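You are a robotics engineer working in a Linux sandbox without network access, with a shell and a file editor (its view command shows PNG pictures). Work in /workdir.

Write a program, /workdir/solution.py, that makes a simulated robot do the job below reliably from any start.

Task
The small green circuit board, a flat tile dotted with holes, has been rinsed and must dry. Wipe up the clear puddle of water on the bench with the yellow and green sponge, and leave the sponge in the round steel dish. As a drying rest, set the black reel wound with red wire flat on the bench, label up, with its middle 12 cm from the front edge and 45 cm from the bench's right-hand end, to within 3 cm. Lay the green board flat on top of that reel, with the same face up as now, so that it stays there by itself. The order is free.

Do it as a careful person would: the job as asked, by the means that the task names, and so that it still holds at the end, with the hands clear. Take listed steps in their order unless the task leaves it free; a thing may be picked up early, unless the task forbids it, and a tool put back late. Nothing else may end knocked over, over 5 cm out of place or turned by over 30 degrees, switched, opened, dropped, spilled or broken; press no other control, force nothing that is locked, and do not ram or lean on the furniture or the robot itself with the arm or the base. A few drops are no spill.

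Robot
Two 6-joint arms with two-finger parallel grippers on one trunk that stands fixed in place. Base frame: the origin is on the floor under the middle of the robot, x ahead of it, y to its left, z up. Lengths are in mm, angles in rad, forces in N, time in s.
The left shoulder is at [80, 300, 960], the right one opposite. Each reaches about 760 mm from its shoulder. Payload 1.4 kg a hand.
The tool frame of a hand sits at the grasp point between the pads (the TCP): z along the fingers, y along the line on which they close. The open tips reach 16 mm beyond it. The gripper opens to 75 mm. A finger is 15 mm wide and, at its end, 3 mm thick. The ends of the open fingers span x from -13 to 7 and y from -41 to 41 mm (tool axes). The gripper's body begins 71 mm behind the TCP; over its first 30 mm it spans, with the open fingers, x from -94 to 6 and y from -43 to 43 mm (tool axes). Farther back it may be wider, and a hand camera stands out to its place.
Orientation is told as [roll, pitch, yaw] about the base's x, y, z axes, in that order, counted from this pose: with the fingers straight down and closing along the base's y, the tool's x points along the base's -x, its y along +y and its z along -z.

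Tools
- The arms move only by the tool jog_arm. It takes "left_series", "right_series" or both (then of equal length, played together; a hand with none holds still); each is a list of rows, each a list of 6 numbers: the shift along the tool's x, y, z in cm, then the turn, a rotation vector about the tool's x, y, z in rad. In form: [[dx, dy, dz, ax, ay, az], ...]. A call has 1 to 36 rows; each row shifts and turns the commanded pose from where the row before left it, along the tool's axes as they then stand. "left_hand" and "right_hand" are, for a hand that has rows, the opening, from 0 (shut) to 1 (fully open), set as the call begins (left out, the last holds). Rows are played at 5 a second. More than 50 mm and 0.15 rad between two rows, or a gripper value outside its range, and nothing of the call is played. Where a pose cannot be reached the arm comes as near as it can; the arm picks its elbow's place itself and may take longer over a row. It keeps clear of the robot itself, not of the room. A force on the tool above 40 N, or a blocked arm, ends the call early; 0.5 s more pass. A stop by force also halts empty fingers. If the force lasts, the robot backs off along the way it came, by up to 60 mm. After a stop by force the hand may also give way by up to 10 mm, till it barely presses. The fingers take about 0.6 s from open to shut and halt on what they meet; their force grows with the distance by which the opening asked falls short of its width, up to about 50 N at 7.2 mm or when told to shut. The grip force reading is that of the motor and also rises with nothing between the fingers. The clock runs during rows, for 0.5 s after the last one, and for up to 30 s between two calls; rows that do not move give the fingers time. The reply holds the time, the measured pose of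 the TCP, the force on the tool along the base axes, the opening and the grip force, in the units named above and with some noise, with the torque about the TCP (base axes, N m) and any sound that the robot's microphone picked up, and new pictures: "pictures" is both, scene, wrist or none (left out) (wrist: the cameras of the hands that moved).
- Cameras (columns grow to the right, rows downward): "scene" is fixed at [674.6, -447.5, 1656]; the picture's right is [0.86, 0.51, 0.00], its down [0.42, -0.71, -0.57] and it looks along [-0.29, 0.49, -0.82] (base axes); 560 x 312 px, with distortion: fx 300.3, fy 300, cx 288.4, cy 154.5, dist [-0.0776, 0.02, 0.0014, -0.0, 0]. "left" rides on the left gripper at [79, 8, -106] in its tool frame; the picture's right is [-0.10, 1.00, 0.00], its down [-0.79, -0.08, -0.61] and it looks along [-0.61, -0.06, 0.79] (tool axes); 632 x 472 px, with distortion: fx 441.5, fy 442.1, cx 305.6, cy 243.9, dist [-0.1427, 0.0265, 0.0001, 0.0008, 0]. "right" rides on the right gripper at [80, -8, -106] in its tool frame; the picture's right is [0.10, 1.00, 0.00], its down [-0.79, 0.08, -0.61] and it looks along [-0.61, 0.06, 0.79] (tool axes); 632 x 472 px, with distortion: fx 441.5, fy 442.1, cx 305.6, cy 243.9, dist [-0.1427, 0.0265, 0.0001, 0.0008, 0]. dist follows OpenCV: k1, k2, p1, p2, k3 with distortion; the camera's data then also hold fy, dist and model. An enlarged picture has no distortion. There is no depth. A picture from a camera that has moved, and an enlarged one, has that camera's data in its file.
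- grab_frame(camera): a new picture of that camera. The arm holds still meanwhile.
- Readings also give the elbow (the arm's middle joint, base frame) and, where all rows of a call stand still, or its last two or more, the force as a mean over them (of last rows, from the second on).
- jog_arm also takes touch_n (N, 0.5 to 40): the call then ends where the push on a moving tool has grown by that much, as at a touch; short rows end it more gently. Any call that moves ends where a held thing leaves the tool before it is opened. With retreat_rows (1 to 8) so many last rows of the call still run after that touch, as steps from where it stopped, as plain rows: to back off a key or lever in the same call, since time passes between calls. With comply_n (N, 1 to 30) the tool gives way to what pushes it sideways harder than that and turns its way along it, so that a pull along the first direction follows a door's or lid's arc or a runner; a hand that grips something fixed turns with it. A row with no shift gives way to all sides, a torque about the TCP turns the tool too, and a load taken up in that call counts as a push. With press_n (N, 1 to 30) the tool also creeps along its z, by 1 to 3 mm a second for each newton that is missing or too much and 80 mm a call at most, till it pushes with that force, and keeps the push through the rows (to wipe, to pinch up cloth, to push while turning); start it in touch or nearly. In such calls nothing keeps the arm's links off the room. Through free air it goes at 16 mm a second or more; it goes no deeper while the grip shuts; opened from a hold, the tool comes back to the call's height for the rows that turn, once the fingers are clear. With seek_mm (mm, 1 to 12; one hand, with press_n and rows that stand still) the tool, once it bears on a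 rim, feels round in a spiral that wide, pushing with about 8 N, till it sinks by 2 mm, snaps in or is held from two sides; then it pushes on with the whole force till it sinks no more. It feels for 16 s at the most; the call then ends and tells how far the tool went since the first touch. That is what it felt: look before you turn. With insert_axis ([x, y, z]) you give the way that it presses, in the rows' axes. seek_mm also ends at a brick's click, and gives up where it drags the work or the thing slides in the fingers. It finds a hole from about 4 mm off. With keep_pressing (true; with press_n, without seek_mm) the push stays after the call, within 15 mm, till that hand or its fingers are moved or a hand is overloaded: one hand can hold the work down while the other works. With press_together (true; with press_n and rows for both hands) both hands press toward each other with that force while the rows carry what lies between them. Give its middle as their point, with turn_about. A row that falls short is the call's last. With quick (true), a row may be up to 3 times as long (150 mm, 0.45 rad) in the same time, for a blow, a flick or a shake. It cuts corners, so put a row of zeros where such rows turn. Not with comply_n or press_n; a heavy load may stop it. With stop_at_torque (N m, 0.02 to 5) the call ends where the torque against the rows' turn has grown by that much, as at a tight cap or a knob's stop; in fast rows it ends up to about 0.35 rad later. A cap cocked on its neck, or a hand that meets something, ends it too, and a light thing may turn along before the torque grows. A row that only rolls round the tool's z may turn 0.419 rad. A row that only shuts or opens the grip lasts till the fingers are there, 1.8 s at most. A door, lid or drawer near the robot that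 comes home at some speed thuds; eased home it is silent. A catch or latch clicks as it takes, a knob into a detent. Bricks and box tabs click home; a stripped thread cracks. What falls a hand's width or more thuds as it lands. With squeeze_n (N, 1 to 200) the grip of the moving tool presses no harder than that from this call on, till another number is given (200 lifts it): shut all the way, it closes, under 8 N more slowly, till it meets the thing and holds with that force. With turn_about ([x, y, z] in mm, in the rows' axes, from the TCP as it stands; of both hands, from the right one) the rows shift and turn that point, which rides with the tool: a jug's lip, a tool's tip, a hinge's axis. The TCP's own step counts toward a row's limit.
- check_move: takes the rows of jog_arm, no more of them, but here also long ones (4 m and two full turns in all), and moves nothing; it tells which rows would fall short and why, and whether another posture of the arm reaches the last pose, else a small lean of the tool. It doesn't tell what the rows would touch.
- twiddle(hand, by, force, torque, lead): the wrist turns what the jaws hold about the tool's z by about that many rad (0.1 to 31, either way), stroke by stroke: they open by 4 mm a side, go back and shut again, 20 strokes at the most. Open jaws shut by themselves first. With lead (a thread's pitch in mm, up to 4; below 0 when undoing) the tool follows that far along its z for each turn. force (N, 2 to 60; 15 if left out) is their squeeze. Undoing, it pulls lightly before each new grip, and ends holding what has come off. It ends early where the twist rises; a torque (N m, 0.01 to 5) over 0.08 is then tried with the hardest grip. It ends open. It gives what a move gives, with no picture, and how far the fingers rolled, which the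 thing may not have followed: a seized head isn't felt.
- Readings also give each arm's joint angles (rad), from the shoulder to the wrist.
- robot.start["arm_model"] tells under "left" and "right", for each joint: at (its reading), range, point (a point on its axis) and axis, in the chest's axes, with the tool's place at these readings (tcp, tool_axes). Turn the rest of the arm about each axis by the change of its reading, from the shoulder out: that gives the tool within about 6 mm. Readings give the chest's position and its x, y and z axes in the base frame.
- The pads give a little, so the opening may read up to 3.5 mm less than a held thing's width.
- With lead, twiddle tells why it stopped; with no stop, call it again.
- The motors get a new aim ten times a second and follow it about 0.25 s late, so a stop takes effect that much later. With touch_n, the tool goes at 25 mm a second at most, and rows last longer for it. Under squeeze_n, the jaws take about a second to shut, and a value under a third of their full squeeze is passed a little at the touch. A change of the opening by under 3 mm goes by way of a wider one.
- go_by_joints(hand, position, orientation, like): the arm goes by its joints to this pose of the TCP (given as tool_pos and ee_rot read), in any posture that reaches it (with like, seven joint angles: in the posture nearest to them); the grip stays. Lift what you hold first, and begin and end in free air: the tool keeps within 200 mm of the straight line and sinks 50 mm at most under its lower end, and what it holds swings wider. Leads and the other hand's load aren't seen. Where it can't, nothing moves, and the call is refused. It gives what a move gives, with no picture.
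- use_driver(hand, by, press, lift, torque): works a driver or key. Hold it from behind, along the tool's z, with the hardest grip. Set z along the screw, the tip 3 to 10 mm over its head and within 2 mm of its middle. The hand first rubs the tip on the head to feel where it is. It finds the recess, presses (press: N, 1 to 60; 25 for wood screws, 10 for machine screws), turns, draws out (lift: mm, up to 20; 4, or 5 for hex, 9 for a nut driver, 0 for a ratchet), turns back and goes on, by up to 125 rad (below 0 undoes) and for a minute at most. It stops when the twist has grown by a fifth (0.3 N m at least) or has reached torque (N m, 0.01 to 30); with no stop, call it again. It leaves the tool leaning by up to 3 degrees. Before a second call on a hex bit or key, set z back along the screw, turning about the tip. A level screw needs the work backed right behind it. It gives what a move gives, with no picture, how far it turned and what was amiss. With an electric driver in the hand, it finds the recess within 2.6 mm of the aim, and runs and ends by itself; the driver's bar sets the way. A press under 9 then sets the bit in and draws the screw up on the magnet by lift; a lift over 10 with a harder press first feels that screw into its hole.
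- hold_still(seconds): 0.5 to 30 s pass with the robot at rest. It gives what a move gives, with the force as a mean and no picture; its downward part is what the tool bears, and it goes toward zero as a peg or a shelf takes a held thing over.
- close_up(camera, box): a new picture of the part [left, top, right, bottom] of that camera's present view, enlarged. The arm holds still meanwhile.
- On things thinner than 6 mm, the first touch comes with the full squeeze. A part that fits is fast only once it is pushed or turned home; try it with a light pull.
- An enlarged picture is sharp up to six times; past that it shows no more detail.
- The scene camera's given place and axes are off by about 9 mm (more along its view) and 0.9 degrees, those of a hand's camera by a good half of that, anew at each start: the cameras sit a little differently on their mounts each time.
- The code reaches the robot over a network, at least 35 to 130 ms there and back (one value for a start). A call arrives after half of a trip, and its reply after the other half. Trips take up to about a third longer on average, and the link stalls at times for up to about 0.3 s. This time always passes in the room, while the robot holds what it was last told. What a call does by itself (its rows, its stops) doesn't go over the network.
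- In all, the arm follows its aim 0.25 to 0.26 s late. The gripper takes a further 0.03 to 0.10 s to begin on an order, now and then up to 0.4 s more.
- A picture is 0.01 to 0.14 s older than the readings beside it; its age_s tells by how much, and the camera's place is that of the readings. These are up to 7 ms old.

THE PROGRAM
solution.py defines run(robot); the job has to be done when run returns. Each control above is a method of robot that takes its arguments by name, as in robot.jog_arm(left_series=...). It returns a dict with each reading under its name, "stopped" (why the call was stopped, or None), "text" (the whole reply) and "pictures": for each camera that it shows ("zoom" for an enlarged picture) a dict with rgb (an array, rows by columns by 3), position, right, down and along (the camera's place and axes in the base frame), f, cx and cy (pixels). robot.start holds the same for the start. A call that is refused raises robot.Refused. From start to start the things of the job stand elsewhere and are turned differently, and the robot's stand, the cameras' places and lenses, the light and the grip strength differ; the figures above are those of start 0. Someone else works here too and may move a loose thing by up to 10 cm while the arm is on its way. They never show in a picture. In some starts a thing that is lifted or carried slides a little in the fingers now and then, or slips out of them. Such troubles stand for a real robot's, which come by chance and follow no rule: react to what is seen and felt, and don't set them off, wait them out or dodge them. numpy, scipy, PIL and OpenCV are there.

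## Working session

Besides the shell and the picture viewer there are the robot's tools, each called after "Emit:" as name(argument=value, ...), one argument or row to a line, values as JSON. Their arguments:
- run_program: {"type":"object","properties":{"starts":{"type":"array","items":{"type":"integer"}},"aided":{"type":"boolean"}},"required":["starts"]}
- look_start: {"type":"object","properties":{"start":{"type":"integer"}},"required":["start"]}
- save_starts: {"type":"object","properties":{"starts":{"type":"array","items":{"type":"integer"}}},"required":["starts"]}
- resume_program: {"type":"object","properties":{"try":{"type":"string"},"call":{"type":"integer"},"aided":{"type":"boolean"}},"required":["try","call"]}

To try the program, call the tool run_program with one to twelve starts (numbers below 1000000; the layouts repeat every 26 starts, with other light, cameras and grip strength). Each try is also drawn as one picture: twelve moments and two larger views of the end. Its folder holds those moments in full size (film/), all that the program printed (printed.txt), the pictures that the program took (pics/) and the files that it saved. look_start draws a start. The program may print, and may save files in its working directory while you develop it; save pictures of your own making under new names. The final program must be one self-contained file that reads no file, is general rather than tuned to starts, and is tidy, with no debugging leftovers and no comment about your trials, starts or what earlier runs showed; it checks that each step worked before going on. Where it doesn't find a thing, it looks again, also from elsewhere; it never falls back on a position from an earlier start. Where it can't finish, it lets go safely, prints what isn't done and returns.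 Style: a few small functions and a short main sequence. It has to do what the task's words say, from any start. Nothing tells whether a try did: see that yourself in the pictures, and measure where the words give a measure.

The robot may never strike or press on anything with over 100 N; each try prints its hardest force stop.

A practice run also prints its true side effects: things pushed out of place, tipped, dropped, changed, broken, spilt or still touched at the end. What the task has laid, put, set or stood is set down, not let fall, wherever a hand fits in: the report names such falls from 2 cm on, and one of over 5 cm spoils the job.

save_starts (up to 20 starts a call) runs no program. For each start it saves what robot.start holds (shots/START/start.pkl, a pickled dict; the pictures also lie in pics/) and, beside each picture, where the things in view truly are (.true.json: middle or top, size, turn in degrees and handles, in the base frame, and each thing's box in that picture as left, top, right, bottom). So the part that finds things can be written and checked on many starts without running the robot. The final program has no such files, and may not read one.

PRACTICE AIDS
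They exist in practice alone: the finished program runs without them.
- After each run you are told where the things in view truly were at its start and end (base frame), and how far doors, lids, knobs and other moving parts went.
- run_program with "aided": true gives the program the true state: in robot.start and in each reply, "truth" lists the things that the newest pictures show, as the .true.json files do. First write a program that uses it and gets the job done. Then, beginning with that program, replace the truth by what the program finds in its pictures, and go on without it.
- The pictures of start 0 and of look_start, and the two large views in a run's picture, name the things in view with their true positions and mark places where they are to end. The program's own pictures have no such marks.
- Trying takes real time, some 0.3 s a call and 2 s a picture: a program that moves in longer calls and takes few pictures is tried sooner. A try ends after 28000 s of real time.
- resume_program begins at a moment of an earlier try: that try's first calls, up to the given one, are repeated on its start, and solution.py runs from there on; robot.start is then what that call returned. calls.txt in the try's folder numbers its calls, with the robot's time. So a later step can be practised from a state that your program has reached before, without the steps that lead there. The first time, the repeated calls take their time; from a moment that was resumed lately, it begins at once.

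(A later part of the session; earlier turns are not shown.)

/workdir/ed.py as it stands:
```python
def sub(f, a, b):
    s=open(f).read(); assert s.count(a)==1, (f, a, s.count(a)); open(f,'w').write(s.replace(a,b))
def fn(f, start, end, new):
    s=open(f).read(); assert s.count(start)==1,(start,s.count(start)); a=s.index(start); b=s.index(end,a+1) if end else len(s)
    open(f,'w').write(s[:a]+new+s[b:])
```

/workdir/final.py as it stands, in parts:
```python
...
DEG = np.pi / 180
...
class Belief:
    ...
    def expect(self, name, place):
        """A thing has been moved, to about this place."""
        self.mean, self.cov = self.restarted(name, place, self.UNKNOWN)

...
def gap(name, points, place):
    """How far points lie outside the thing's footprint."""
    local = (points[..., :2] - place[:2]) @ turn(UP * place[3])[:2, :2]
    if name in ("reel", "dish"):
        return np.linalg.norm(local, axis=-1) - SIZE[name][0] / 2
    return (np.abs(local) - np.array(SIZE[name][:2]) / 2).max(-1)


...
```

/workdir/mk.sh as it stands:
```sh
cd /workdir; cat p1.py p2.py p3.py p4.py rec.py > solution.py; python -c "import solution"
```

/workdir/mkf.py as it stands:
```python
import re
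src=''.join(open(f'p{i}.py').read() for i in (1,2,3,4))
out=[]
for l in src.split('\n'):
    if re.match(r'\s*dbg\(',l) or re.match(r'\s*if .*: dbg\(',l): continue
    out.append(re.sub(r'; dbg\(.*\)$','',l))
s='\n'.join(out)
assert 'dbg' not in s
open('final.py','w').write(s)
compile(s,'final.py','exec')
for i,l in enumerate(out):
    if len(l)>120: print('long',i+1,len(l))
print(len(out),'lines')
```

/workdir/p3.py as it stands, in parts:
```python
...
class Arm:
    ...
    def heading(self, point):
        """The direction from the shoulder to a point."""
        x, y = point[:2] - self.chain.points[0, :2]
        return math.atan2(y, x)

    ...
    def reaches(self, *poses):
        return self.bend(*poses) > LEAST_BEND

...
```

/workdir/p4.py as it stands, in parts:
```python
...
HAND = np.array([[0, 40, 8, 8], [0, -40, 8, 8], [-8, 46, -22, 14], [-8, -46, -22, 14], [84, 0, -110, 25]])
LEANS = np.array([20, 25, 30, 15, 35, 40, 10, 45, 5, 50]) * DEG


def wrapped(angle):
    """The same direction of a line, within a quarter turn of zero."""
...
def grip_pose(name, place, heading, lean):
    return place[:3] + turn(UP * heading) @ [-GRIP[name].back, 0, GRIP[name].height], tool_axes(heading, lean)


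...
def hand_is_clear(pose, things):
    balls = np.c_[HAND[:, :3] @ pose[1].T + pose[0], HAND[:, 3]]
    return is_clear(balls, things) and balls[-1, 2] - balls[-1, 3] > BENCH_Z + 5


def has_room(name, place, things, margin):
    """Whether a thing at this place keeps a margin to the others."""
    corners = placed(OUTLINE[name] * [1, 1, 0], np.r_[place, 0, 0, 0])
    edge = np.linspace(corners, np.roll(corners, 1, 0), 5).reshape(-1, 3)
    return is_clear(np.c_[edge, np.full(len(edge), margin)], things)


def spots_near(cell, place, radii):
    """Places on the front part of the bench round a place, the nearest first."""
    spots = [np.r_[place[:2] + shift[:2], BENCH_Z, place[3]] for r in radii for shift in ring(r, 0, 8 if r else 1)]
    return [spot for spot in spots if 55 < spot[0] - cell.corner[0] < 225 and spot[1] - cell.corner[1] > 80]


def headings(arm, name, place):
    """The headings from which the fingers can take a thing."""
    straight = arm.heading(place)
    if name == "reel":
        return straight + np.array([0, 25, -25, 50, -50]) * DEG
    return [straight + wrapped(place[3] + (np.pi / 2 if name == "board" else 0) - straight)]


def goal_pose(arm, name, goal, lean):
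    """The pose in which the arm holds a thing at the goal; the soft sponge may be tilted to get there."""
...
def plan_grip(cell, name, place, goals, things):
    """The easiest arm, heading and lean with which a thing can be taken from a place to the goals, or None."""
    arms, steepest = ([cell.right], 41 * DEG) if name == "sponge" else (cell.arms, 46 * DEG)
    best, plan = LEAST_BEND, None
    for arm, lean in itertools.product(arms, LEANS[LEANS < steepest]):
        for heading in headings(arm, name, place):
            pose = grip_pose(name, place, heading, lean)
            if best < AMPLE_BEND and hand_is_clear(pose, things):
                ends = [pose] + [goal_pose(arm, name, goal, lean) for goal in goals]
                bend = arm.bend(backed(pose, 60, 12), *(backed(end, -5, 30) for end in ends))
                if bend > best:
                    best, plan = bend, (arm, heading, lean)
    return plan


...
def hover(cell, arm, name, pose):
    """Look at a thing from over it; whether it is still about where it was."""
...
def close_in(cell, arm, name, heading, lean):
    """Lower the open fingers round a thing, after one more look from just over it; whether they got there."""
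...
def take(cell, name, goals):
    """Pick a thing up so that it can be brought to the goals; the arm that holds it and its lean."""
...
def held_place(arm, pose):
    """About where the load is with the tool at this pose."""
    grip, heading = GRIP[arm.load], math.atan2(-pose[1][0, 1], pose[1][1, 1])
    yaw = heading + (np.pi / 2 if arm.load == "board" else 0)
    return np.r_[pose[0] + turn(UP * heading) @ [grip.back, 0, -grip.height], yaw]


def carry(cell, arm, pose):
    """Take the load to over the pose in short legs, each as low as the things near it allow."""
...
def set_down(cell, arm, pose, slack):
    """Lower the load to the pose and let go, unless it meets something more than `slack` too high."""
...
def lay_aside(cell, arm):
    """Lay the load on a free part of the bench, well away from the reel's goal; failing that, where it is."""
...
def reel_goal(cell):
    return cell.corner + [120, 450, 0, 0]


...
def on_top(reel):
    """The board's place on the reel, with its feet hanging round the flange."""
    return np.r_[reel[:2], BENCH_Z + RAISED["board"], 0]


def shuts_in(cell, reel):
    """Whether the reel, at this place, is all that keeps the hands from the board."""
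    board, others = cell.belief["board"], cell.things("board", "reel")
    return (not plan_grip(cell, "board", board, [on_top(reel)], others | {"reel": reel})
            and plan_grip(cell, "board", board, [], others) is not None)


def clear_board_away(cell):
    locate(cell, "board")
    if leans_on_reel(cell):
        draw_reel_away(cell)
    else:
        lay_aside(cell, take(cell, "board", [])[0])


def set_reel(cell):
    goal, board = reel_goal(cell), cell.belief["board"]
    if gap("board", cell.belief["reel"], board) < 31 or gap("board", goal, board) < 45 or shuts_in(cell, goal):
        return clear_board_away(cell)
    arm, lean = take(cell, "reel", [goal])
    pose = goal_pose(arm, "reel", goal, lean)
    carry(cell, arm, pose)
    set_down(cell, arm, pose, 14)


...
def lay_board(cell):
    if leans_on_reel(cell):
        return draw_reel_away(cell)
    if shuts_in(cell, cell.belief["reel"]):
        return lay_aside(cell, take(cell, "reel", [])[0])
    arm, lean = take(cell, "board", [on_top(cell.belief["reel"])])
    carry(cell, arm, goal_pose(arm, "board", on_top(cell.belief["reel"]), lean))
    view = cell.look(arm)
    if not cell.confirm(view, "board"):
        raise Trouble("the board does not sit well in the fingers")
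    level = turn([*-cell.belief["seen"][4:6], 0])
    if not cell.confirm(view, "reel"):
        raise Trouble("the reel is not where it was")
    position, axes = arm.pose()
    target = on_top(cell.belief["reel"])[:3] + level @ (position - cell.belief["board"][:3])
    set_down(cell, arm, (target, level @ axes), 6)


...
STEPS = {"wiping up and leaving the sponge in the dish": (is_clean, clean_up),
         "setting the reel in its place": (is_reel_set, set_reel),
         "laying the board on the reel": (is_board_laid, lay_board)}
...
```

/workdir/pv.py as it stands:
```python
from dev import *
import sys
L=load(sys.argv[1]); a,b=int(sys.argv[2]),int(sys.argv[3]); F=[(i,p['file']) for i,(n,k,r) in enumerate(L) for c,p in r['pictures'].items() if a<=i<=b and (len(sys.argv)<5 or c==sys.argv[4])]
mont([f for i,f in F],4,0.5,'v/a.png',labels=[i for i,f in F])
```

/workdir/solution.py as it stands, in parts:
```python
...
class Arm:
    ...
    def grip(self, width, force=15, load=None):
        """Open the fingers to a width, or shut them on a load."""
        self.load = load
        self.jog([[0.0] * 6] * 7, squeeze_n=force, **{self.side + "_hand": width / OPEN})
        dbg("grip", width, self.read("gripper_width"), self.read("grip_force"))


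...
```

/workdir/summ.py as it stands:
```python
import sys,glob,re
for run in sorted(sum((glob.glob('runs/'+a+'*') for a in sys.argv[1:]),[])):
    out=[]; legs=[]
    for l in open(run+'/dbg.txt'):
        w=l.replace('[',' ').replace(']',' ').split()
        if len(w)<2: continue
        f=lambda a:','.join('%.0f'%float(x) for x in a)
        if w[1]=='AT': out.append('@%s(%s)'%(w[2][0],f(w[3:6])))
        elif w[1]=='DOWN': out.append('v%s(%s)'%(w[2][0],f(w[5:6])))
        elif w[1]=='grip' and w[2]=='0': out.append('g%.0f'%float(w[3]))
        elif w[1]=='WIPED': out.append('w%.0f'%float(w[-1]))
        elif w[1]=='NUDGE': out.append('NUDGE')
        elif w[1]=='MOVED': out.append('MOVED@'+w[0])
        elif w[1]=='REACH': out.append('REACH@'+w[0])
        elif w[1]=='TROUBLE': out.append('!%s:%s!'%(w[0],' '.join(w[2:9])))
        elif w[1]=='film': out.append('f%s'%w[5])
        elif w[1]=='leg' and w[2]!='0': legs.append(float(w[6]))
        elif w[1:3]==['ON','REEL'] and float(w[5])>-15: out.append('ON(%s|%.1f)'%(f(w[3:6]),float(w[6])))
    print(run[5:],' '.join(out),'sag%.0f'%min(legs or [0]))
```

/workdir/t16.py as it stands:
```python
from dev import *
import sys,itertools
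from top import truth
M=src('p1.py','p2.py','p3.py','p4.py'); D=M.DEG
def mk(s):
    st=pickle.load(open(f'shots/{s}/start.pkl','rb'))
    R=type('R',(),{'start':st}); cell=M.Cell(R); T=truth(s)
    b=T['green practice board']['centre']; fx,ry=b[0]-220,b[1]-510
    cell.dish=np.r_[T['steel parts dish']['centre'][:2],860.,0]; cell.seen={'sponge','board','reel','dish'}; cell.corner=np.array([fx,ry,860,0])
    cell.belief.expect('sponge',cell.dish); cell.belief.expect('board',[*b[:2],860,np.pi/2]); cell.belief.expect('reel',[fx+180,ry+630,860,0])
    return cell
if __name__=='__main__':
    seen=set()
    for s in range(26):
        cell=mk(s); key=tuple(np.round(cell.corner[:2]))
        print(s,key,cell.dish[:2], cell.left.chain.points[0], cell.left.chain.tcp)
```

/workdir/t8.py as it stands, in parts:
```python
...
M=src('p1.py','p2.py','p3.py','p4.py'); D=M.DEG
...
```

View /workdir/v/a.png

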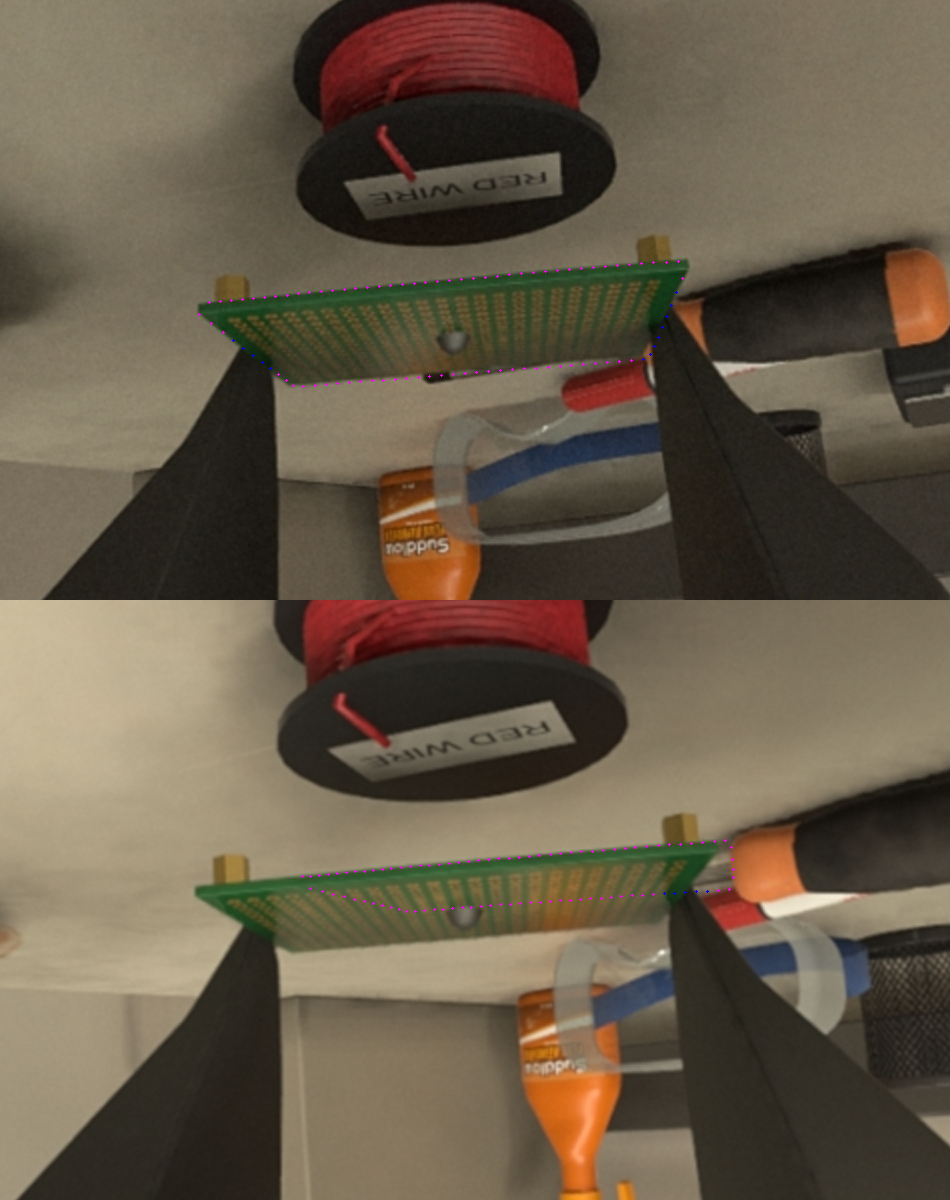

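```bash
cd /workdir && grep -l "PLAN board right" runs/*/dbg.txt; cat > e3.py <<'EOF'
from ed import *
sub('p4.py','''                if bend > best:
                    best, plan = bend, (arm, heading, lean)
''','''                bend = min(bend, 0.7) if lean > STEEP else bend
                if bend > best:
                    best, plan = bend, (arm, heading, lean)
''')
sub('p4.py','''LEANS = np.array([20, 25, 30, 15, 35, 40, 10, 45, 5, 50]) * DEG
''','''LEANS = np.array([20, 25, 30, 15, 35, 40, 10, 45, 5, 50]) * DEG
# Leaning more than this, the camera sees a held board too nearly edge on.
STEEP = 36 * DEG
''')
sub('p4.py','''    carry(cell, arm, goal_pose(arm, "board", on_top''','''    if lean > STEEP:
        return lay_aside(cell, arm)
    carry(cell, arm, goal_pose(arm, "board", on_top''')
EOF
python e3.py; python mkf.py; python t8.py | cut -c1-170; cat > t21.py <<'EOF'
from t16 import *
# simulate the lay-aside spots and the next plan
def aside(cell,arm,name,lean):
    things=cell.things(name); arm.load=name
    near=M.reel_goal(cell)+[30,100 if name=='board' else 200,0,0]
    for spot in M.spots_near(cell,near,(0,30,60,90,120,150)):
        pose=M.grip_pose(name,spot,arm.heading(spot),lean)
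        if np.linalg.norm((spot-M.reel_goal(cell))[:2])>90 and M.has_room(name,M.held_place(arm,pose),things,25) and M.hand_is_clear(pose,things) and arm.reaches(pose):
            cell.belief.expect(name,M.held_place(arm,pose)); arm.load=None; return (spot-cell.corner)[:2].round().astype(int).tolist()
    arm.load=None; return 'NOSPOT'
import collections
for s in (0,1,3,11,2):
    C=collections.Counter()
    for dx,dy in itertools.product(range(40,-101,-20),range(100,-101,-20)):
        if np.hypot(dx,dy)>101: continue
        cell=mk(s); g=M.reel_goal(cell); cell.belief.expect('reel',g); p=cell.belief['board']+[dx,dy,0,0]; cell.belief.expect('board',p)
        if not M.has_room('board',p,cell.things('board'),2): continue
        o=[]; f=lambda pl:'%s%d'%(pl[0].side[0],round(pl[2]/D))
        for k in range(8):
            B,R=cell.belief['board'],cell.belief['reel']; P=lambda n,G:M.plan_grip(cell,n,cell.belief[n],G,cell.things(n))
            if np.linalg.norm((R-g)[:2])>16:
                if M.gap('board',R,B)<31 or M.gap('board',g,B)<45 or M.shuts_in(cell,g):
                    pl=P('board',[]); 
                    if not pl: o.append('STUCK'); break
                    o.append('B%s%s'%(f(pl),aside(cell,pl[0],'board',pl[2])))
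                else:
                    pl=P('reel',[g]); o.append('set'+f(pl)); cell.belief.expect('reel',g)
            elif M.shuts_in(cell,R):
                pl=P('reel',[]); o.append('R%s%s'%(f(pl),aside(cell,pl[0],'reel',pl[2])))
            else:
                pl=P('board',[M.on_top(R)])
                if not pl: o.append('STUCK'); break
                if pl[2]>M.STEEP: o.append('b%s%s'%(f(pl),aside(cell,pl[0],'board',pl[2])))
                else: o.append('ok'+(f(pl) if o else '')); break
        C[' '.join(o)]+=1
    print(mk(s).corner[:2]); [print('  ',n,k) for k,n in C.items()]
EOF
python t21.py
```

```text
runs/015_start116/dbg.txt
1238 lines
0 ('r', 56, 25, [25, 25], [1.22, 1.86, 1.01]) ('l', -12, 20) ('l', 0, 20, 0.95) 0.1
1 ('r', 24, 30, [30, 30], [1.29, 1.2, 0.92]) ('l', -11, 20) ('l', 0, 30, 0.9) 0.2
2 ('r', [0.0, -90.0, 0.0, -47.0], 40, 0.68) ('r', 37, 35, [35, 45], [0.94, 1.84, 0.87]) ('l', -4, 25) ('l', 0, 35, 0.82) 11.9
3 ('r', -23, 30, [30, 35], [0.9, 1.77, 0.72]) ('l', -5, 20) ('l', 0, 25, 0.88) 0.5
4 ('r', -21, 30, [30, 30], [1.01, 1.66, 0.92]) ('l', -11, 20) ('l', 0, 30, 0.9) 0.2
5 ('r', 109, 30, [30, 30], [1.07, 2.19, 1.2]) ('l', -12, 20) ('l', 0, 20, 0.95) 0.1
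6 ('r', 23, 25, [25, 25], [1.75, 1.93, 1.01]) ('l', -12, 20) ('l', 0, 20, 0.94) 0.1
7 ('r', [0.0, 0.0, 0.0, -50.0], 25, 1.0) ('r', 52, 25, [25, 25], [1.1, 1.99, 1.01]) ('l', -12, 20) ('l', 0, 20, 0.95) 0.5
8 ('r', [0.0, 0.0, 0.0, 50.0], 25, 0.87) ('r', 2, 30, [30, 30], [1.13, 1.5, 0.92]) ('l', -11, 20) ('l', 0, 30, 0.9) 0.7
9 ('r', 101, 25, [25, 25], [1.11, 1.86, 1.01]) ('l', -12, 20) ('l', 0, 20, 0.95) 0.1
10 ('r', 23, 25, [25, 25], [1.8, 1.76, 1.01]) ('l', -12, 20) ('l', 0, 20, 0.94) 0.1
11 ('r', 5, 25, [25, 25], [1.39, 1.69, 1.06]) ('l', -17, 25) ('l', 0, 35, 0.85) 0.4
12 ('r', 95, 40, [40, 40], [0.91, 2.33, 1.54]) ('l', -17, 25) ('l', 0, 35, 0.85) 0.6
13 ('r', 0, 35, [35, 35], [1.01, 1.89, 1.13]) ('l', -11, 20) ('l', 0, 30, 0.9) 0.3
14 ('r', [0.0, 0.0, 0.0, -50.0], 35, 1.03) ('r', 40, 30, [30, 30], [0.98, 1.91, 0.92]) ('l', -11, 20) ('l', 0, 30, 0.9) 1.0
15 ('r', 24, 25, [25, 35], [1.22, 1.81, 0.72]) ('l', -5, 20) ('l', 0, 25, 0.88) 0.6
16 ('r', 5, 30, [30, 30], [1.16, 1.79, 0.92]) ('l', -11, 20) ('l', 0, 30, 0.9) 0.2
17 ('r', -10, 25, [25, 25], [0.99, 2.02, 1.01]) ('l', -12, 20) ('l', 0, 20, 0.94) 0.1
18 ('r', 16, 25, [25, 25], [1.11, 1.5, 1.05]) ('l', -17, 25) ('l', 0, 35, 0.85) 0.3
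19 ('r', 61, 30, [30, 30], [1.19, 1.96, 0.92]) ('l', -11, 20) ('l', 0, 30, 0.9) 0.2
20 ('r', 21, 30, [30, 30], [1.51, 1.65, 0.92]) ('l', -11, 20) ('l', 0, 30, 0.9) 0.2
21 ('r', 125, 20, [20, 20], [1.23, 1.55, 0.76]) ('l', -12, 20) ('l', 0, 20, 0.94) 0.3
22 ('r', [0.0, 0.0, 0.0, 50.0], 35, 0.88) ('r', 5, 35, [35, 45], [0.91, 1.69, 0.87]) ('l', -4, 25) ('l', 0, 35, 0.83) 2.3
23 ('r', 52, 40, [40, 40], [0.9, 2.22, 0.98]) ('l', -5, 20) ('l', 0, 25, 0.88) 0.6
24 ('r', [0.0, 0.0, 0.0, 30.0], 40, 1.0) ('r', 18, 30, [30, 35], [0.62, 1.94, 0.71]) ('l', -5, 20) ('l', 0, 25, 0.88) 1.6
25 ('r', -10, 25, [25, 35], [0.97, 1.52, 0.71]) ('l', -5, 20) ('l', 0, 25, 0.88) 0.6
[ 300. -420.]
   53 ok
   1 Rl20[150, 650] Bl20[150, 550] setl20 okl20
[ 350. -420.]
   45 ok
   2 bl40[150, 550] okl20
   3 Rl20[150, 650] Bl40[150, 550] setl20 okl20
   3 Rl20[150, 650] Bl45[150, 550] setl20 okl20
   1 Rl20[150, 650] Bl20[150, 550] setl20 okl20
[ 350. -370.]
   52 ok
   1 Rl20[150, 650] Bl40[150, 550] setl20 okl20
   1 Rl20[150, 650] Bl20[150, 550] setl20 okl20
[ 350. -470.]
   41 ok
   3 bl40[150, 550] okl25
   1 bl45[150, 550] okl25
   2 Rl25[150, 650] Bl45[150, 550] setl25 okl25
   3 Rl25[150, 650] Br45[150, 550] setl25 okl30
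   2 Rl25[150, 650] Bl40[150, 550] setl25 okl25
   1 Rl25[150, 650] Br40[150, 550] setl25 okl30
   1 Rl25[150, 650] Bl20[150, 550] setl25 okl25
[ 400. -370.]
   6 bl40[150, 550] okl25
   3 bl45[150, 550] okl25
   6 Rl20[150, 650] Bl45[150, 550] setl20 okl25
   2 STUCK
   34 ok
   2 Rl20[150, 650] Bl40[150, 550] setl20 okl25
   1 Rl20[150, 650] Bl20[150, 550] setl20 okl25
```

```bash
cd /workdir && python - <<'EOF'
from ed import *
sub('p4.py','bend = min(bend, 0.7) if lean > STEEP else bend','bend = min(bend, 0.7) if name == "board" and lean > STEEP else bend')
EOF
cat > mv.py <<'EOF'


# test harness: the robot itself displaces the board, sets the reel, and forgets where the board is
def _harness():
    global set_reel, shuts_in
    real_set, real_shuts, state = set_reel, shuts_in, {"done": False}
    def first(cell):
        global shuts_in
        if state["done"]: return real_set(cell)
        state["done"] = True
        key = (int(round(cell.corner[0] / 50) * 50), int(round((cell.corner[1] + 20) / 50) * 50 - 20))
        d = MOVES[key]; old = cell.belief["board"].copy()
        arm, lean = cell.left, (45 if d[0] > -50 else 25) * DEG
        h = headings(arm, "board", old)[0]
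        pose = grip_pose("board", old, h, lean)
        hover(cell, arm, "board", pose); hover(cell, arm, "board", grip_pose("board", cell.belief["board"], h, lean))
        close_in(cell, arm, "board", h, lean); arm.grip(0, 15, load="board")
        pose = grip_pose("board", cell.corner + [220 + d[0], 510 + d[1], 0, 0], h, lean)
        carry(cell, arm, pose); set_down(cell, arm, pose, 20)
        goal = reel_goal(cell); arm, lean = take(cell, "reel", [goal]); pose = goal_pose(arm, "reel", goal, lean)
        carry(cell, arm, pose); set_down(cell, arm, pose, 14)
        cell.belief.expect("board", old); cell.loose.discard("board"); dbg("HARNESS DONE", key, d)
    STEPS["setting the reel in its place"] = (is_reel_set, first)
_harness()
EOF
sh mk.sh; echo 'MOVES={(400,-370):(10,-75),(350,-470):(22,-45),(350,-420):(25,-75),(350,-370):(-72,26),(300,-420):(-80,25)}' >> solution.py; cat mv.py >> solution.py; python -c "import solution"
```

```text
(no output)
```

Emit:
run_program(
  starts=[132,141,134,155,136],
)

```text
start 132: the program ran to its end; ended at 1030 s after 699 calls; force stops 0; side effects: none; picture: runs/022_start132/film.png
truly, at the start (base frame, mm): sponge middle [609.0, -47.0, 876.0]; steel parts dish middle [460.0, -112.0, 881.0], turned -5.0 degrees; red wire reel middle [580.0, 260.0, 875.0], turned -90.0 degrees; green practice board middle [620.0, 140.0, 864.0], turned -90.0 degrees; rechargeable aa cell middle [700.0, 250.0, 867.0], turned 8.0 degrees; rechargeable aa cell middle [695.0, 195.0, 867.0], turned 40.0 degrees; rechargeable aa cell middle [715.0, 285.0, 867.0], turned -18.0 degrees; 680 ohm resistor strip middle [700.0, 480.0, 861.0], turned -73.0 degrees; rechargeable aa cell middle [750.0, 210.0, 867.0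], turned -65.0 degrees; cross screwdriver middle [700.0, 50.0, 875.0], turned -85.0 degrees; insulating tape middle [780.0, 490.0, 869.0], turned -90.0 degrees; scale power button middle [827.0, 220.0, 888.0], slid to -0.0 (shut 0.0, open 2.0); marker pen middle [765.0, 50.0, 869.0], turned -76.0 degrees
truly, at the end (base frame, mm): sponge middle [464.0, -116.0, 890.0]; steel parts dish middle [460.0, -112.0, 881.0], turned -5.0 degrees; red wire reel middle [546.0, 270.0, 875.0], turned -88.0 degrees; green practice board middle [628.0, 54.0, 864.0], turned -90.0 degrees
truly, parts that move: scale power button slides from 0 (shut) to 2 (open) mm: -0 at the start, -0 to -0 on the way, -0 at the end; tester spring contact slides from 0 (shut) to 5 (open) mm: -0 at the start, -0 to -0 on the way, -0 at the end; scale tare button slides from 0 (shut) to 2 (open) mm: -0 at the start, -0 to -0 on the way, -0 at the end; cell test button slides from 0 (shut) to 2 (open) mm: -0 at the start, -0 to -0 on the way, -0 at the end; top pedestal drawer slides from 0 (shut) to 455 (open) mm: 0 at the start, 0 to 0 on the way, 0 at the end; flux remover bottle trigger turns from 0 (shut) to 20 (open) degrees: -0 at the start, -0 to -0 on the way, -0 at the end
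Not done: setting the reel in its place
Not done: laying the board on the reel

start 141: the program ran to its end; ended at 483 s after 333 calls; force stops 0; side effects: none; picture: runs/022_start141/film.png
truly, at the start (base frame, mm): sponge middle [478.0, -78.0, 876.0]; steel parts dish middle [486.0, -291.0, 881.0], turned -138.0 degrees; red wire reel middle [530.0, 160.0, 875.0], turned -90.0 degrees; lab bench top top [500.0, 300.0, 860.0], turned -90.0 degrees; green practice board middle [570.0, 40.0, 864.0], turned -90.0 degrees; 680 ohm resistor strip middle [650.0, 380.0, 861.0], turned -73.0 degrees; cell tester middle [680.0, 280.0, 880.0], turned -90.0 degrees; cell test button middle [680.0, 258.0, 891.0], slid to -0.0 (shut 0.0, open 2.0); rechargeable aa cell middle [665.0, 185.0, 867.0], turned -18.0 degrees; rechargeable aa cell middle [650.0, 150.0, 867.0], turned 8.0 degrees; rechargeable aa cell middle [645.0, 95.0, 867.0], turned 40.0 degrees; rechargeable aa cell middle [700.0, 110.0, 867.0], turned -65.0 degrees; cross screwdriver middle [650.0, -50.0, 875.0], turned -85.0 degrees
truly, at the end (base frame, mm): sponge middle [483.0, -290.0, 890.0]; steel parts dish middle [486.0, -291.0, 881.0], turned -138.0 degrees; red wire reel middle [470.0, -25.0, 875.0], turned -113.0 degrees; lab bench top top [500.0, 300.0, 860.0], turned -90.0 degrees; green practice board middle [469.0, -26.0, 887.0], turned -128.0 degrees; 680 ohm resistor strip middle [650.0, 380.0, 861.0], turned -73.0 degrees; cell test button middle [680.0, 258.0, 891.0], slid to -0.0 (shut 0.0, open 2.0); cell tester middle [680.0, 280.0, 880.0], turned -90.0 degrees; rechargeable aa cell middle [650.0, 150.0, 867.0], turned 8.0 degrees; rechargeable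 aa cell middle [665.0, 185.0, 867.0], turned -18.0 degrees
truly, parts that move: cell test button slides from 0 (shut) to 2 (open) mm: -0 at the start, -0 to -0 on the way, -0 at the end; tester spring contact slides from 0 (shut) to 5 (open) mm: -0 at the start, -0 to -0 on the way, -0 at the end; scale power button slides from 0 (shut) to 2 (open) mm: -0 at the start, -0 to -0 on the way, -0 at the end; scale tare button slides from 0 (shut) to 2 (open) mm: -0 at the start, -0 to -0 on the way, -0 at the end

start 134: the program ran to its end; ended at 523 s after 350 calls; force stops 0; side effects: none; picture: runs/022_start134/film.png
truly, at the start (base frame, mm): sponge middle [462.0, 3.0, 876.0]; steel parts dish middle [508.0, -225.0, 881.0], turned 86.0 degrees; red wire reel middle [530.0, 210.0, 875.0], turned -90.0 degrees; lab bench top top [500.0, 350.0, 860.0], turned -90.0 degrees; green practice board middle [570.0, 90.0, 864.0], turned -90.0 degrees; 680 ohm resistor strip middle [650.0, 430.0, 861.0], turned -73.0 degrees; rechargeable aa cell middle [645.0, 145.0, 867.0], turned 40.0 degrees; cross screwdriver middle [650.0, 0.0, 875.0], turned -85.0 degrees
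truly, at the end (base frame, mm): sponge middle [509.0, -227.0, 890.0]; steel parts dish middle [508.0, -225.0, 881.0], turned 86.0 degrees; red wire reel middle [472.0, 27.0, 875.0], turned -108.0 degrees; lab bench top top [500.0, 350.0, 860.0], turned -90.0 degrees; green practice board middle [473.0, 26.0, 887.0], turned -123.0 degrees; rechargeable aa cell middle [650.0, 200.0, 867.0], turned 8.0 degrees; rechargeable aa cell middle [645.0, 145.0, 867.0], turned 40.0 degrees
truly, parts that move: scale tare button slides from 0 (shut) to 2 (open) mm: -0 at the start, -0 to -0 on the way, -0 at the end; scale power button slides from 0 (shut) to 2 (open) mm: -0 at the start, -0 to -0 on the way, -0 at the end; cell test button slides from 0 (shut) to 2 (open) mm: -0 at the start, -0 to -0 on the way, -0 at the end; tester spring contact slides from 0 (shut) to 5 (open) mm: -0 at the start, -0 to -0 on the way, -0 at the end; charger spring contact slides from 0 (shut) to 5 (open) mm: -0 at the start, -0 to -0 on the way, -0 at the end; top pedestal drawer slides from 0 (shut) to 455 (open) mm: 0 at the start, 0 to 0 on the way, 0 at the end

start 155: the program ran to its end; ended at 331 s after 219 calls; force stops 0; side effects: none; picture: runs/022_start155/film.png
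truly, at the start (base frame, mm): sponge middle [465.0, 8.0, 876.0]; steel parts dish middle [500.0, -174.0, 881.0], turned -26.0 degrees; red wire reel middle [530.0, 260.0, 875.0], turned -90.0 degrees; lab bench top top [500.0, 400.0, 860.0], turned -90.0 degrees; green practice board middle [570.0, 140.0, 864.0], turned -90.0 degrees
truly, at the end (base frame, mm): sponge middle [504.0, -176.0, 890.0]; steel parts dish middle [500.0, -174.0, 881.0], turned -26.0 degrees; red wire reel middle [470.0, 75.0, 875.0], turned -114.0 degrees; lab bench top top [500.0, 400.0, 860.0], turned -90.0 degrees; green practice board middle [472.0, 73.0, 887.0], turned -118.0 degrees; rechargeable aa cell middle [650.0, 250.0, 867.0], turned 8.0 degrees; rechargeable aa cell middle [645.0, 195.0, 867.0], turned 40.0 degrees
truly, parts that move: scale tare button slides from 0 (shut) to 2 (open) mm: -0 at the start, -0 to -0 on the way, -0 at the end; scale power button slides from 0 (shut) to 2 (open) mm: -0 at the start, -0 to -0 on the way, -0 at the end; tester spring contact slides from 0 (shut) to 5 (open) mm: -0 at the start, -0 to -0 on the way, -0 at the end; cell test button slides from 0 (shut) to 2 (open) mm: -0 at the start, -0 to -0 on the way, -0 at the end

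start 136: the program ran to its end; ended at 328 s after 222 calls; force stops 0; side effects: none; picture: runs/022_start136/film.png
truly, at the start (base frame, mm): sponge middle [373.0, -33.0, 876.0]; steel parts dish middle [432.0, -254.0, 881.0], turned 136.0 degrees; red wire reel middle [480.0, 210.0, 875.0], turned -90.0 degrees; lab bench top top [450.0, 350.0, 860.0], turned -90.0 degrees; green practice board middle [520.0, 90.0, 864.0], turned -90.0 degrees; rechargeable aa cell middle [600.0, 200.0, 867.0], turned 8.0 degrees; rechargeable aa cell middle [615.0, 235.0, 867.0], turned -18.0 degrees; cell tester middle [630.0, 330.0, 880.0], turned -90.0 degrees; 680 ohm resistor strip middle [600.0, 430.0, 861.0], turned -73.0 degrees; rechargeable aa cell middle [595.0, 145.0, 867.0], turned 40.0 degrees; rechargeable aa cell middle [650.0, 160.0, 867.0], turned -65.0 degrees; insulating tape middle [680.0, 440.0, 869.0], turned -90.0 degrees; cross screwdriver middle [600.0, 0.0, 875.0], turned -85.0 degrees; pliers middle [613.0, 578.0, 868.0], turned -80.0 degrees; scale tare button middle [727.0, 110.0, 888.0], slid to -0.0 (shut 0.0, open 2.0); cell charger middle [790.0, 330.0, 881.0], turned -90.0 degrees
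truly, at the end (base frame, mm): sponge middle [433.0, -252.0, 890.0]; steel parts dish middle [432.0, -254.0, 881.0], turned 135.0 degrees; red wire reel middle [423.0, 33.0, 875.0], turned -114.0 degrees; lab bench top top [450.0, 350.0, 860.0], turned -90.0 degrees; green practice board middle [425.0, 31.0, 887.0], turned -125.0 degrees; 680 ohm resistor strip middle [600.0, 430.0, 861.0], turned -73.0 degrees; rechargeable aa cell middle [600.0, 200.0, 867.0], turned 8.0 degrees; rechargeable aa cell middle [615.0, 235.0, 867.0], turned -18.0 degrees; cell tester middle [630.0, 330.0, 880.0], turned -90.0 degrees; rechargeable aa cell middle [595.0, 145.0, 867.0], turned 40.0 degrees; rechargeable aa cell middle [650.0, 160.0, 867.0], turned -65.0 degrees; insulating tape middle [680.0, 440.0, 869.0], turned -90.0 degrees; pliers middle [613.0, 578.0, 868.0], turned -80.0 degrees
truly, parts that move: scale tare button slides from 0 (shut) to 2 (open) mm: -0 at the start, -0 to -0 on the way, -0 at the end; cell test button slides from 0 (shut) to 2 (open) mm: -0 at the start, -0 to -0 on the way, -0 at the end; scale power button slides from 0 (shut) to 2 (open) mm: -0 at the start, -0 to -0 on the way, -0 at the end; tester spring contact slides from 0 (shut) to 5 (open) mm: -0 at the start, -0 to -0 on the way, -0 at the end; charger spring contact slides from 0 (shut) to 5 (open) mm: -0 at the start, -0 to -0 on the way, -0 at the end
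```

```bash
cd /workdir; python summ.py 022; for s in 132 141 134 155 136; do echo == $s; grep -E "PLAN|HARNESS|DOWN|TROUBLE|spot board|REEL OFF" runs/022_start$s/dbg.txt | awk '/HARNESS/{f=1} f' | cut -c1-130 | head -32; done
```

```text
022_start132 NUDGE @s(0,0,1) g51 w48 w48 f-0.002 vs(4) @b(0,-0,-0) g69 vb(1) @r(-1,-0,1) g54 vr(2) @r(-1,0,-0) g54 vr(-1) @r(-1,-0,1) g54 vr(2) @r(-0,1,-0) g54 vr(-1) @r(-0,-0,1) g54 vr(2) @r(1,1,-0) g54 vr(-1) @r(0,0,1) g54 vr(2) @r(0,-0,-0) g54 vr(-1) @r(-1,0,1) g54 vr(2) @r(0,-0,-0) g54 vr(-1) @r(0,-0,1) g54 vr(2) @r(-1,-0,0) g54 vr(-0) @r(0,1,1) g54 vr(2) @r(0,0,0) g54 vr(-1) sag-7
022_start134 @s(1,0,4) g50 w48 w48 f-0. vs(3) @b(-1,0,-1) g69 vb(1) @r(-1,-0,-1) g54 vr(1) @r(1,-0,1) g54 vr(14) @b(2,-1,5) @b(-0,-0,0) g69 vb(-2) @r(-0,-0,-1) g54 vr(2) @b(-0,-0,0) g69 vb(1) ON(-1,-1,-0|6.2) sag-8
022_start136 @s(-1,-1,-2) g52 w42 w42 f0.001 vs(2) @b(-0,0,1) g69 vb(1) @r(2,-0,0) g54 vr(2) @b(2,-1,1) g69 vb(1) ON(-0,-1,-0|5.6) sag-4
022_start141 @s(1,1,-2) g54 w43 w43 f0.003 vs(-0) @b(0,-0,-0) g69 vb(0) @r(-1,-0,-0) g54 vr(1) @r(-1,1,1) g54 vr(0) @b(0,-0,-0) g69 vb(-1) @r(0,-0,0) g54 vr(0) @b(-0,-0,1) g69 vb(1) ON(0,1,-1|6.0) sag-8
022_start155 @s(-0,0,1) g52 w52 w48 f0.001 vs(1) @b(1,-1,1) g69 vb(1) @r(1,0,0) g54 vr(1) @b(0,-0,1) g69 vb(0) ON(0,-2,-0|5.9) sag-4
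== 132
178 HARNESS DONE (400, -370) (10, -75)
187 REEL OFF [ 6.16188086 -5.36960057  0.01182046 -0.45696581]
190 spot board [633.36  55.47 860.2    1.55  -0.    -0.     0.  ]
190 PLAN reel left -26 25
215 DOWN reel [-0.2  0.6 -0.6] [-4.4  0.6  0.6]
226 REEL OFF [ 31.92323159 198.57287266  -0.06699469  -0.05560073]
226 PLAN reel left -3 25
254 DOWN reel [ 1.3 -1.1  1.8] [ 3.9 -2.6  4.5]
265 REEL OFF [ 4.90691127 -1.97838964  0.04028782 -0.45696615]
268 spot board [635.01  56.02 860.27   1.56  -0.    -0.     0.  ]
268 PLAN reel left -26 25
291 DOWN reel [ 0.2 -0.5 -1. ] [-2.3 -0.8  1.8]
302 REEL OFF [ 33.18927079 199.51183589  -0.06831531  -0.05560334]
302 PLAN reel left -3 25
333 DOWN reel [ 0.6 -0.8  2.2] [-3.7  1.9  0.3]
344 REEL OFF [ 5.32176193 -1.8571253   0.04931822 -0.45696511]
347 spot board [634.95  56.28 860.3    1.57  -0.    -0.     0.  ]
347 PLAN reel left -26 25
370 DOWN reel [ 0.   0.1 -1. ] [-0.6  0.   0.7]
381 REEL OFF [ 31.60960748 199.59966882  -0.07192736  -0.05560045]
381 PLAN reel left -3 25
407 DOWN reel [ 1.3 -0.9  1.9] [-1.3  0.8  2.1]
418 REEL OFF [ 6.01927214 -2.54094164  0.04144098 -0.45696331]
421 spot board [634.5   56.4  860.25   1.57  -0.    -0.     0.  ]
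421 PLAN reel left -26 25
447 DOWN reel [ 0.1  0.4 -1.1] [-0.1 -0.4  1.4]
458 REEL OFF [ 32.56941487 198.14742962  -0.06757785  -0.0556052 ]
458 PLAN reel left -3 25
488 DOWN reel [ 0.5 -0.8  1.9] [ 4.9 -1.1  4.8]
499 REEL OFF [ 4.56998602 -1.8245941   0.04137585 -0.45696649]
502 spot board [634.23  56.57 860.3    1.56  -0.    -0.     0.  ]
502 PLAN reel left -26 25
== 141
161 HARNESS DONE (350, -470) (22, -45)
170 REEL OFF [ 4.38403378 -6.35618288 -0.04168639 -0.66970831]
173 spot board [595.81 -12.49 860.18   1.56  -0.    -0.     0.  ]
173 PLAN reel left -38 25
200 DOWN reel [0.8 0.1 0. ] [-0.3 -1.3  2.4]
211 REEL OFF [ 30.68960748 196.1142539   -0.09114641  -0.27659928]
214 spot board [595.64 -13.95 860.13   1.56  -0.    -0.     0.  ]
214 PLAN board left -1 45
217 spot board [594.3  -11.96 860.12   1.56  -0.    -0.     0.  ]
221 spot board [595.46  -9.93 860.31   1.57   0.     0.     0.  ]
234 DOWN board [ 0.  -0.1 -0.6] [-0.4 -0.2  0.3]
245 spot board [499.88  71.72 859.93   1.09   0.     0.    -0.  ]
245 REEL OFF [ 28.04611112 198.71374104  -0.1251095   -0.2765963 ]
245 PLAN reel left -16 25
248 spot board [501.26  72.19 860.1    1.09   0.    -0.     0.  ]
252 spot board [500.25  71.86 859.98   1.09  -0.    -0.     0.  ]
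273 DOWN reel [ 0.  -0.6  0.4] [-2.3  2.1  0.6]
284 spot board [500.1   71.87 860.1    1.09   0.     0.     0.  ]
284 REEL OFF [-0.34826715 -2.93428509 -0.1313079  -0.66971329]
287 spot board [500.62  73.56 860.16   1.09  -0.    -0.     0.  ]
287 PLAN board left -28 25
290 spot board [500.52  74.32 860.14   1.09  -0.     0.     0.  ]
294 spot board [499.14  74.44 859.95   1.09  -0.    -0.     0.  ]
311 spot board [470.24 -27.64 903.73   0.9   -0.01  -0.    -0.  ]
311 spot board [470.26 -27.64 903.72   0.9   -0.01  -0.    -0.  ]
318 DOWN board [-0.  -0.2  1.1] [ 3.5 -3.4  1.7]
329 spot board [469.41 -26.91 883.18   0.9    0.01   0.1   -0.  ]
329 REEL OFF [-1.45805468 -1.30321151  0.01277874 -0.66971188]
332 spot board [469.87 -25.46 883.2    0.9    0.01   0.1   -0.  ]
== 134
168 HARNESS DONE (350, -420) (25, -75)
177 REEL OFF [ 7.37921055 -5.49337735  0.01435013 -0.5845978 ]
180 spot board None
183 spot board [598.2   13.13 860.09   1.55  -0.    -0.     0.  ]
183 PLAN reel left -33 20
206 DOWN reel [ 7.4 -1.9 14. ] [-5.1  1.5 12.9]
218 REEL OFF [ 37.15170892 198.34897418  -0.07058966  -0.16272349]
221 spot board [598.37  11.59 860.17   1.54  -0.    -0.     0.  ]
221 PLAN board left -2 40
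224 spot board [597.13  12.9  860.16   1.55   0.    -0.     0.  ]
228 spot board [598.05  13.95 860.26   1.55   0.    -0.     0.  ]
235 PLAN board left -1 40
239 spot board [596.66  13.46 860.17   1.54   0.     0.     0.  ]
244 spot board [597.33  14.58 859.83   1.55  -0.     0.    -0.  ]
256 DOWN board [ 0.5  0.4 -1.9] [-0.6  0.8  1.2]
267 spot board [500.27 125.44 859.89   1.19  -0.     0.    -0.  ]
267 REEL OFF [ 32.44021601 199.43975132  -0.12122537  -0.16272561]
267 PLAN reel left -9 20
270 spot board [501.64 125.67 860.03   1.19  -0.    -0.    -0.  ]
274 spot board [501.83 126.43 859.83   1.2    0.    -0.    -0.  ]
293 DOWN reel [ 0.3 -0.9  1.6] [-0.7  0.3  1.6]
304 spot board [501.61 126.18 860.15   1.2   -0.     0.     0.  ]
304 REEL OFF [ 1.48874593 -0.60278213 -0.0744999  -0.58459763]
307 spot board [501.81 127.49 860.15   1.2   -0.    -0.     0.  ]
307 PLAN board left -21 20
310 spot board [501.53 127.69 860.11   1.2   -0.     0.     0.  ]
314 spot board [500.19 127.56 859.77   1.2   -0.    -0.    -0.  ]
328 spot board [472.24  26.12 903.28   0.99  -0.01  -0.01  -0.  ]
328 spot board [472.25  26.14 903.28   0.99  -0.01  -0.01  -0.  ]
335 DOWN board [0.4 0.1 1.4] [ 3.9 -2.5  3.5]
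346 spot board [472.38  27.6  883.91   0.99   0.     0.11  -0.  ]
346 REEL OFF [ 0.52547456  0.07865248  0.0122406  -0.58459626]
== 155
162 HARNESS DONE (350, -370) (-72, 26)
171 REEL OFF [ 3.69320495 -3.75253771 -0.02350202 -0.4953578 ]
174 spot board None
177 spot board [508.07 161.74 860.18   1.54  -0.    -0.     0.  ]
177 PLAN board left -2 20
180 spot board [504.5  161.12 859.96   1.54   0.     0.     0.  ]
183 spot board [503.81 162.33 860.1    1.54   0.    -0.     0.  ]
200 spot board [474.54  75.8  903.4    1.07  -0.02  -0.05  -0.  ]
200 spot board [474.55  75.83 903.38   1.07  -0.02  -0.05  -0.  ]
204 DOWN board [ 1.1 -0.8  0.5] [-0.6  0.2  2.9]
215 spot board [475.99  75.12 883.67   1.07   0.01   0.1   -0.  ]
215 REEL OFF [-0.22003328  0.84344401  0.00866356 -0.49535343]
218 spot board [475.14  74.3  883.69   1.06   0.01   0.1   -0.  ]
== 136
166 HARNESS DONE (300, -420) (-80, 25)
175 REEL OFF [ 3.03074072 -2.8154881  -0.01295635 -0.6399153 ]
178 spot board None
181 spot board [448.78 113.96 860.13   1.53  -0.    -0.     0.  ]
181 PLAN board left -2 20
184 spot board [445.67 113.39 860.07   1.52  -0.     0.     0.  ]
189 spot board [445.32 114.93 860.07   1.53  -0.    -0.     0.  ]
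201 spot board [425.34  30.06 904.42   0.93  -0.01  -0.    -0.  ]
201 spot board [425.35  30.06 904.42   0.93  -0.01  -0.    -0.  ]
207 DOWN board [ 1.4 -0.1  1.2] [-0.1 -0.9  3.4]
218 spot board [427.93  28.87 884.04   0.93   0.     0.1   -0.  ]
218 REEL OFF [ 1.46606509  1.97521866 -0.00055449 -0.63991206]
221 spot board [427.38  27.94 883.82   0.93   0.     0.1    0.  ]
```

```bash
cd /workdir && cat > e3.py <<'EOF'
from ed import *
fn('p4.py','def shuts_in(','def clear_board_away','''def is_shut_in(cell):
    """Whether the reel is all that keeps the hands from the board."""
    board, goal = cell.belief["board"], on_top(cell.belief["reel"])
    return (plan_grip(cell, "board", board, [goal], cell.things("board")) is None
            and plan_grip(cell, "board", board, [], cell.things("board", "reel")) is not None)


''')
sub('p4.py',' or shuts_in(cell, goal):',':')
sub('p4.py','''    if shuts_in(cell, cell.belief["reel"]):
        return lay_aside(cell, take(cell, "reel", [])[0])
''','''    if is_shut_in(cell):
        lay_aside(cell, take(cell, "reel", [])[0])
        return clear_board_away(cell)
''')
sub('mv.py','''    global set_reel, shuts_in
    real_set, real_shuts, state = set_reel, shuts_in, {"done": False}
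''','''    real_set, state = set_reel, {"done": False}
''')
sub('mv.py','''        global shuts_in
''','')
EOF
python e3.py; python mkf.py; awk '$1>=186 && $1<=248' runs/022_start134/dbg.txt | grep -v share | cut -c1-130; python pv.py 022_start134 183 244 left
```

```text
1239 lines
186 spot reel [476.26  23.61 859.89  -0.58   0.     0.    -0.01]
187    settle [-2.6 -1.1 -2.5] [ 0.3  0.3 -0.3] [-5.   4.7 -1.2]
188    settle [ 0.7 -1.4  0.3] [-0.  -0.1 -0.1] [-1.4  0.  -0.1]
190 spot reel [476.48  23.55 859.94  -0.58   0.     0.    -0.  ]
191    settle [ 0.1 -1.3 -0.1] [-0.2 -0.2 -0. ] [-5.7  4.4 -1.2]
192    settle [ 0.2 -0.5 -0.2] [ 0.2  0.1 -0. ] [-6.1  3.3 -1.8]
193    settle [ 0.4 -0.3  1.7] [ 0.1 -0.1  0.1] [ 3.9 -2.6  1.4]
194    settle [ 0.6 -0.6  1.1] [ 0. -0.  0.] [ 1.9 -1.   2.8]
194 AT reel [ 0.80571663 -0.19245867  1.14913904] [ 1.9 -1.   2.8]
195 grip 0 53.6 16.0
196    leg 0 24 [-1.8  1.6 -7. ]
197    settle [-0.5  0.2 -2.7] [ 0.2  0.3 -0. ] [ 1.8 -0.7  0.4]
198    leg 1 24 [-0.2 -1.2 -1.8]
199    leg 2 24 [-0.3  0.5 -2.5]
200    leg 3 24 [-1.  -0.3  0.2]
201    leg 4 24 [ 0.4  1.1 -0.2]
202    leg 5 24 [0.9 1.  0.7]
203    settle [-0.4  0.9 -0. ] [-0.   0.1 -0. ] [ 3.  -0.4 -1.1]
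204    settle [ 7.3 -1.9 20.1] [-0.5 -2.7 -0.1] [4.4 0.  6.6]
205    settle [ 7.3 -1.1 17.7] [-0.5 -3.  -0. ] [ 0.7 -0.6 12. ]
206    settle [ 7.4 -1.9 15. ] [-0.5 -2.9 -0.1] [-5.1  1.5 12.9]
206 DOWN reel [ 7.4 -1.9 14. ] [-5.1  1.5 12.9]
208 grip 75.0 74.5 0.0
214 spot sponge [ 515.68 -227.75  869.13    0.17   -0.     -0.01   -0.  ]
214 dish right [ 511.25 -225.    902.  ] 0.84
214 IN DISH [ 4.42707284 -2.75147528  9.13274467]
218 spot reel [508.99 225.91 859.93  -0.16  -0.     0.    -0.01]
218 REEL OFF [ 37.15170892 198.34897418  -0.07058966  -0.16272349]
221 spot board [598.37  11.59 860.17   1.54  -0.    -0.     0.  ]
221 PLAN board left -2 40
224 spot board [597.13  12.9  860.16   1.55   0.    -0.     0.  ]
225    settle [ 0.6 -4.5 -1.3] [ 0.1 -0.6  0.1] [-7.2  4.4 -1.2]
226    settle [ 1.6  1.6 -0.4] [0.2 0.2 0.3] [-5.1  4.1 -1.5]
228 spot board [598.05  13.95 860.26   1.55   0.    -0.     0.  ]
229    settle [ 0.5  0.9 -6.8] [ 0.4  0.4 -0.1] [ 4.3 -2.9  1.3]
230    settle [-2.2  0.9 -7.2] [ 0.7  0.9 -0.1] [ 5.2 -4.3  0.3]
231    settle [-0.4  0.6 -0.9] [0.2 0.1 0. ] [ 3.2 -2.4 -0.9]
232    settle [ 0.4 -0.9  6.1] [-0.4 -0.5 -0. ] [ 5.4 -4.3  0.8]
233    settle [0.1 0.1 3.3] [-0.3 -0.5  0. ] [ 1.6 -1.1 -0.1]
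234    settle [-0.3 -0.2  3.3] [-0.2 -0.5  0. ] [-5.8  4.  -1.4]
235    settle [ 1.7 -0.9  4.9] [-0.3 -0.3 -0.1] [-6.7  4.6 -0.7]
235 AT board [ 1.74578568 -0.82360873  4.94885895] [-6.7  4.6 -0.7]
235 PLAN board left -1 40
239 spot board [596.66  13.46 860.17   1.54   0.     0.     0.  ]
240    settle [-1.9 -0.6 11.1] [-0.1 -0.8  0.6] [-6.1  3.6 -0.5]
241    settle [ 2.2 -1.4  0.3] [-0.3 -0.4  0.2] [-5.2  3.4 -1.1]
242    settle [ 0.6 -0.6 -0.4] [ 0.1  0.1 -0.3] [-3.8  2.2 -0.6]
244 spot board [597.33  14.58 859.83   1.55  -0.     0.    -0.  ]
245    settle [ 0.9 -0.3 -1.2] [-0.1 -0.  -0.4] [ 2.4 -2.4  1.4]
246    settle [-0.9  0.7 -3.2] [ 0.3  0.4 -0.1] [-0.7  0.8  0.8]
247    settle [-0.9  1.  -2.8] [0.1 0.5 0. ] [-1.2 -0.5 -1.1]
248    settle [ 0.7 -0.2 -2.2] [-0.1  0.   0. ] [ 6.3 -3.4  0. ]
```

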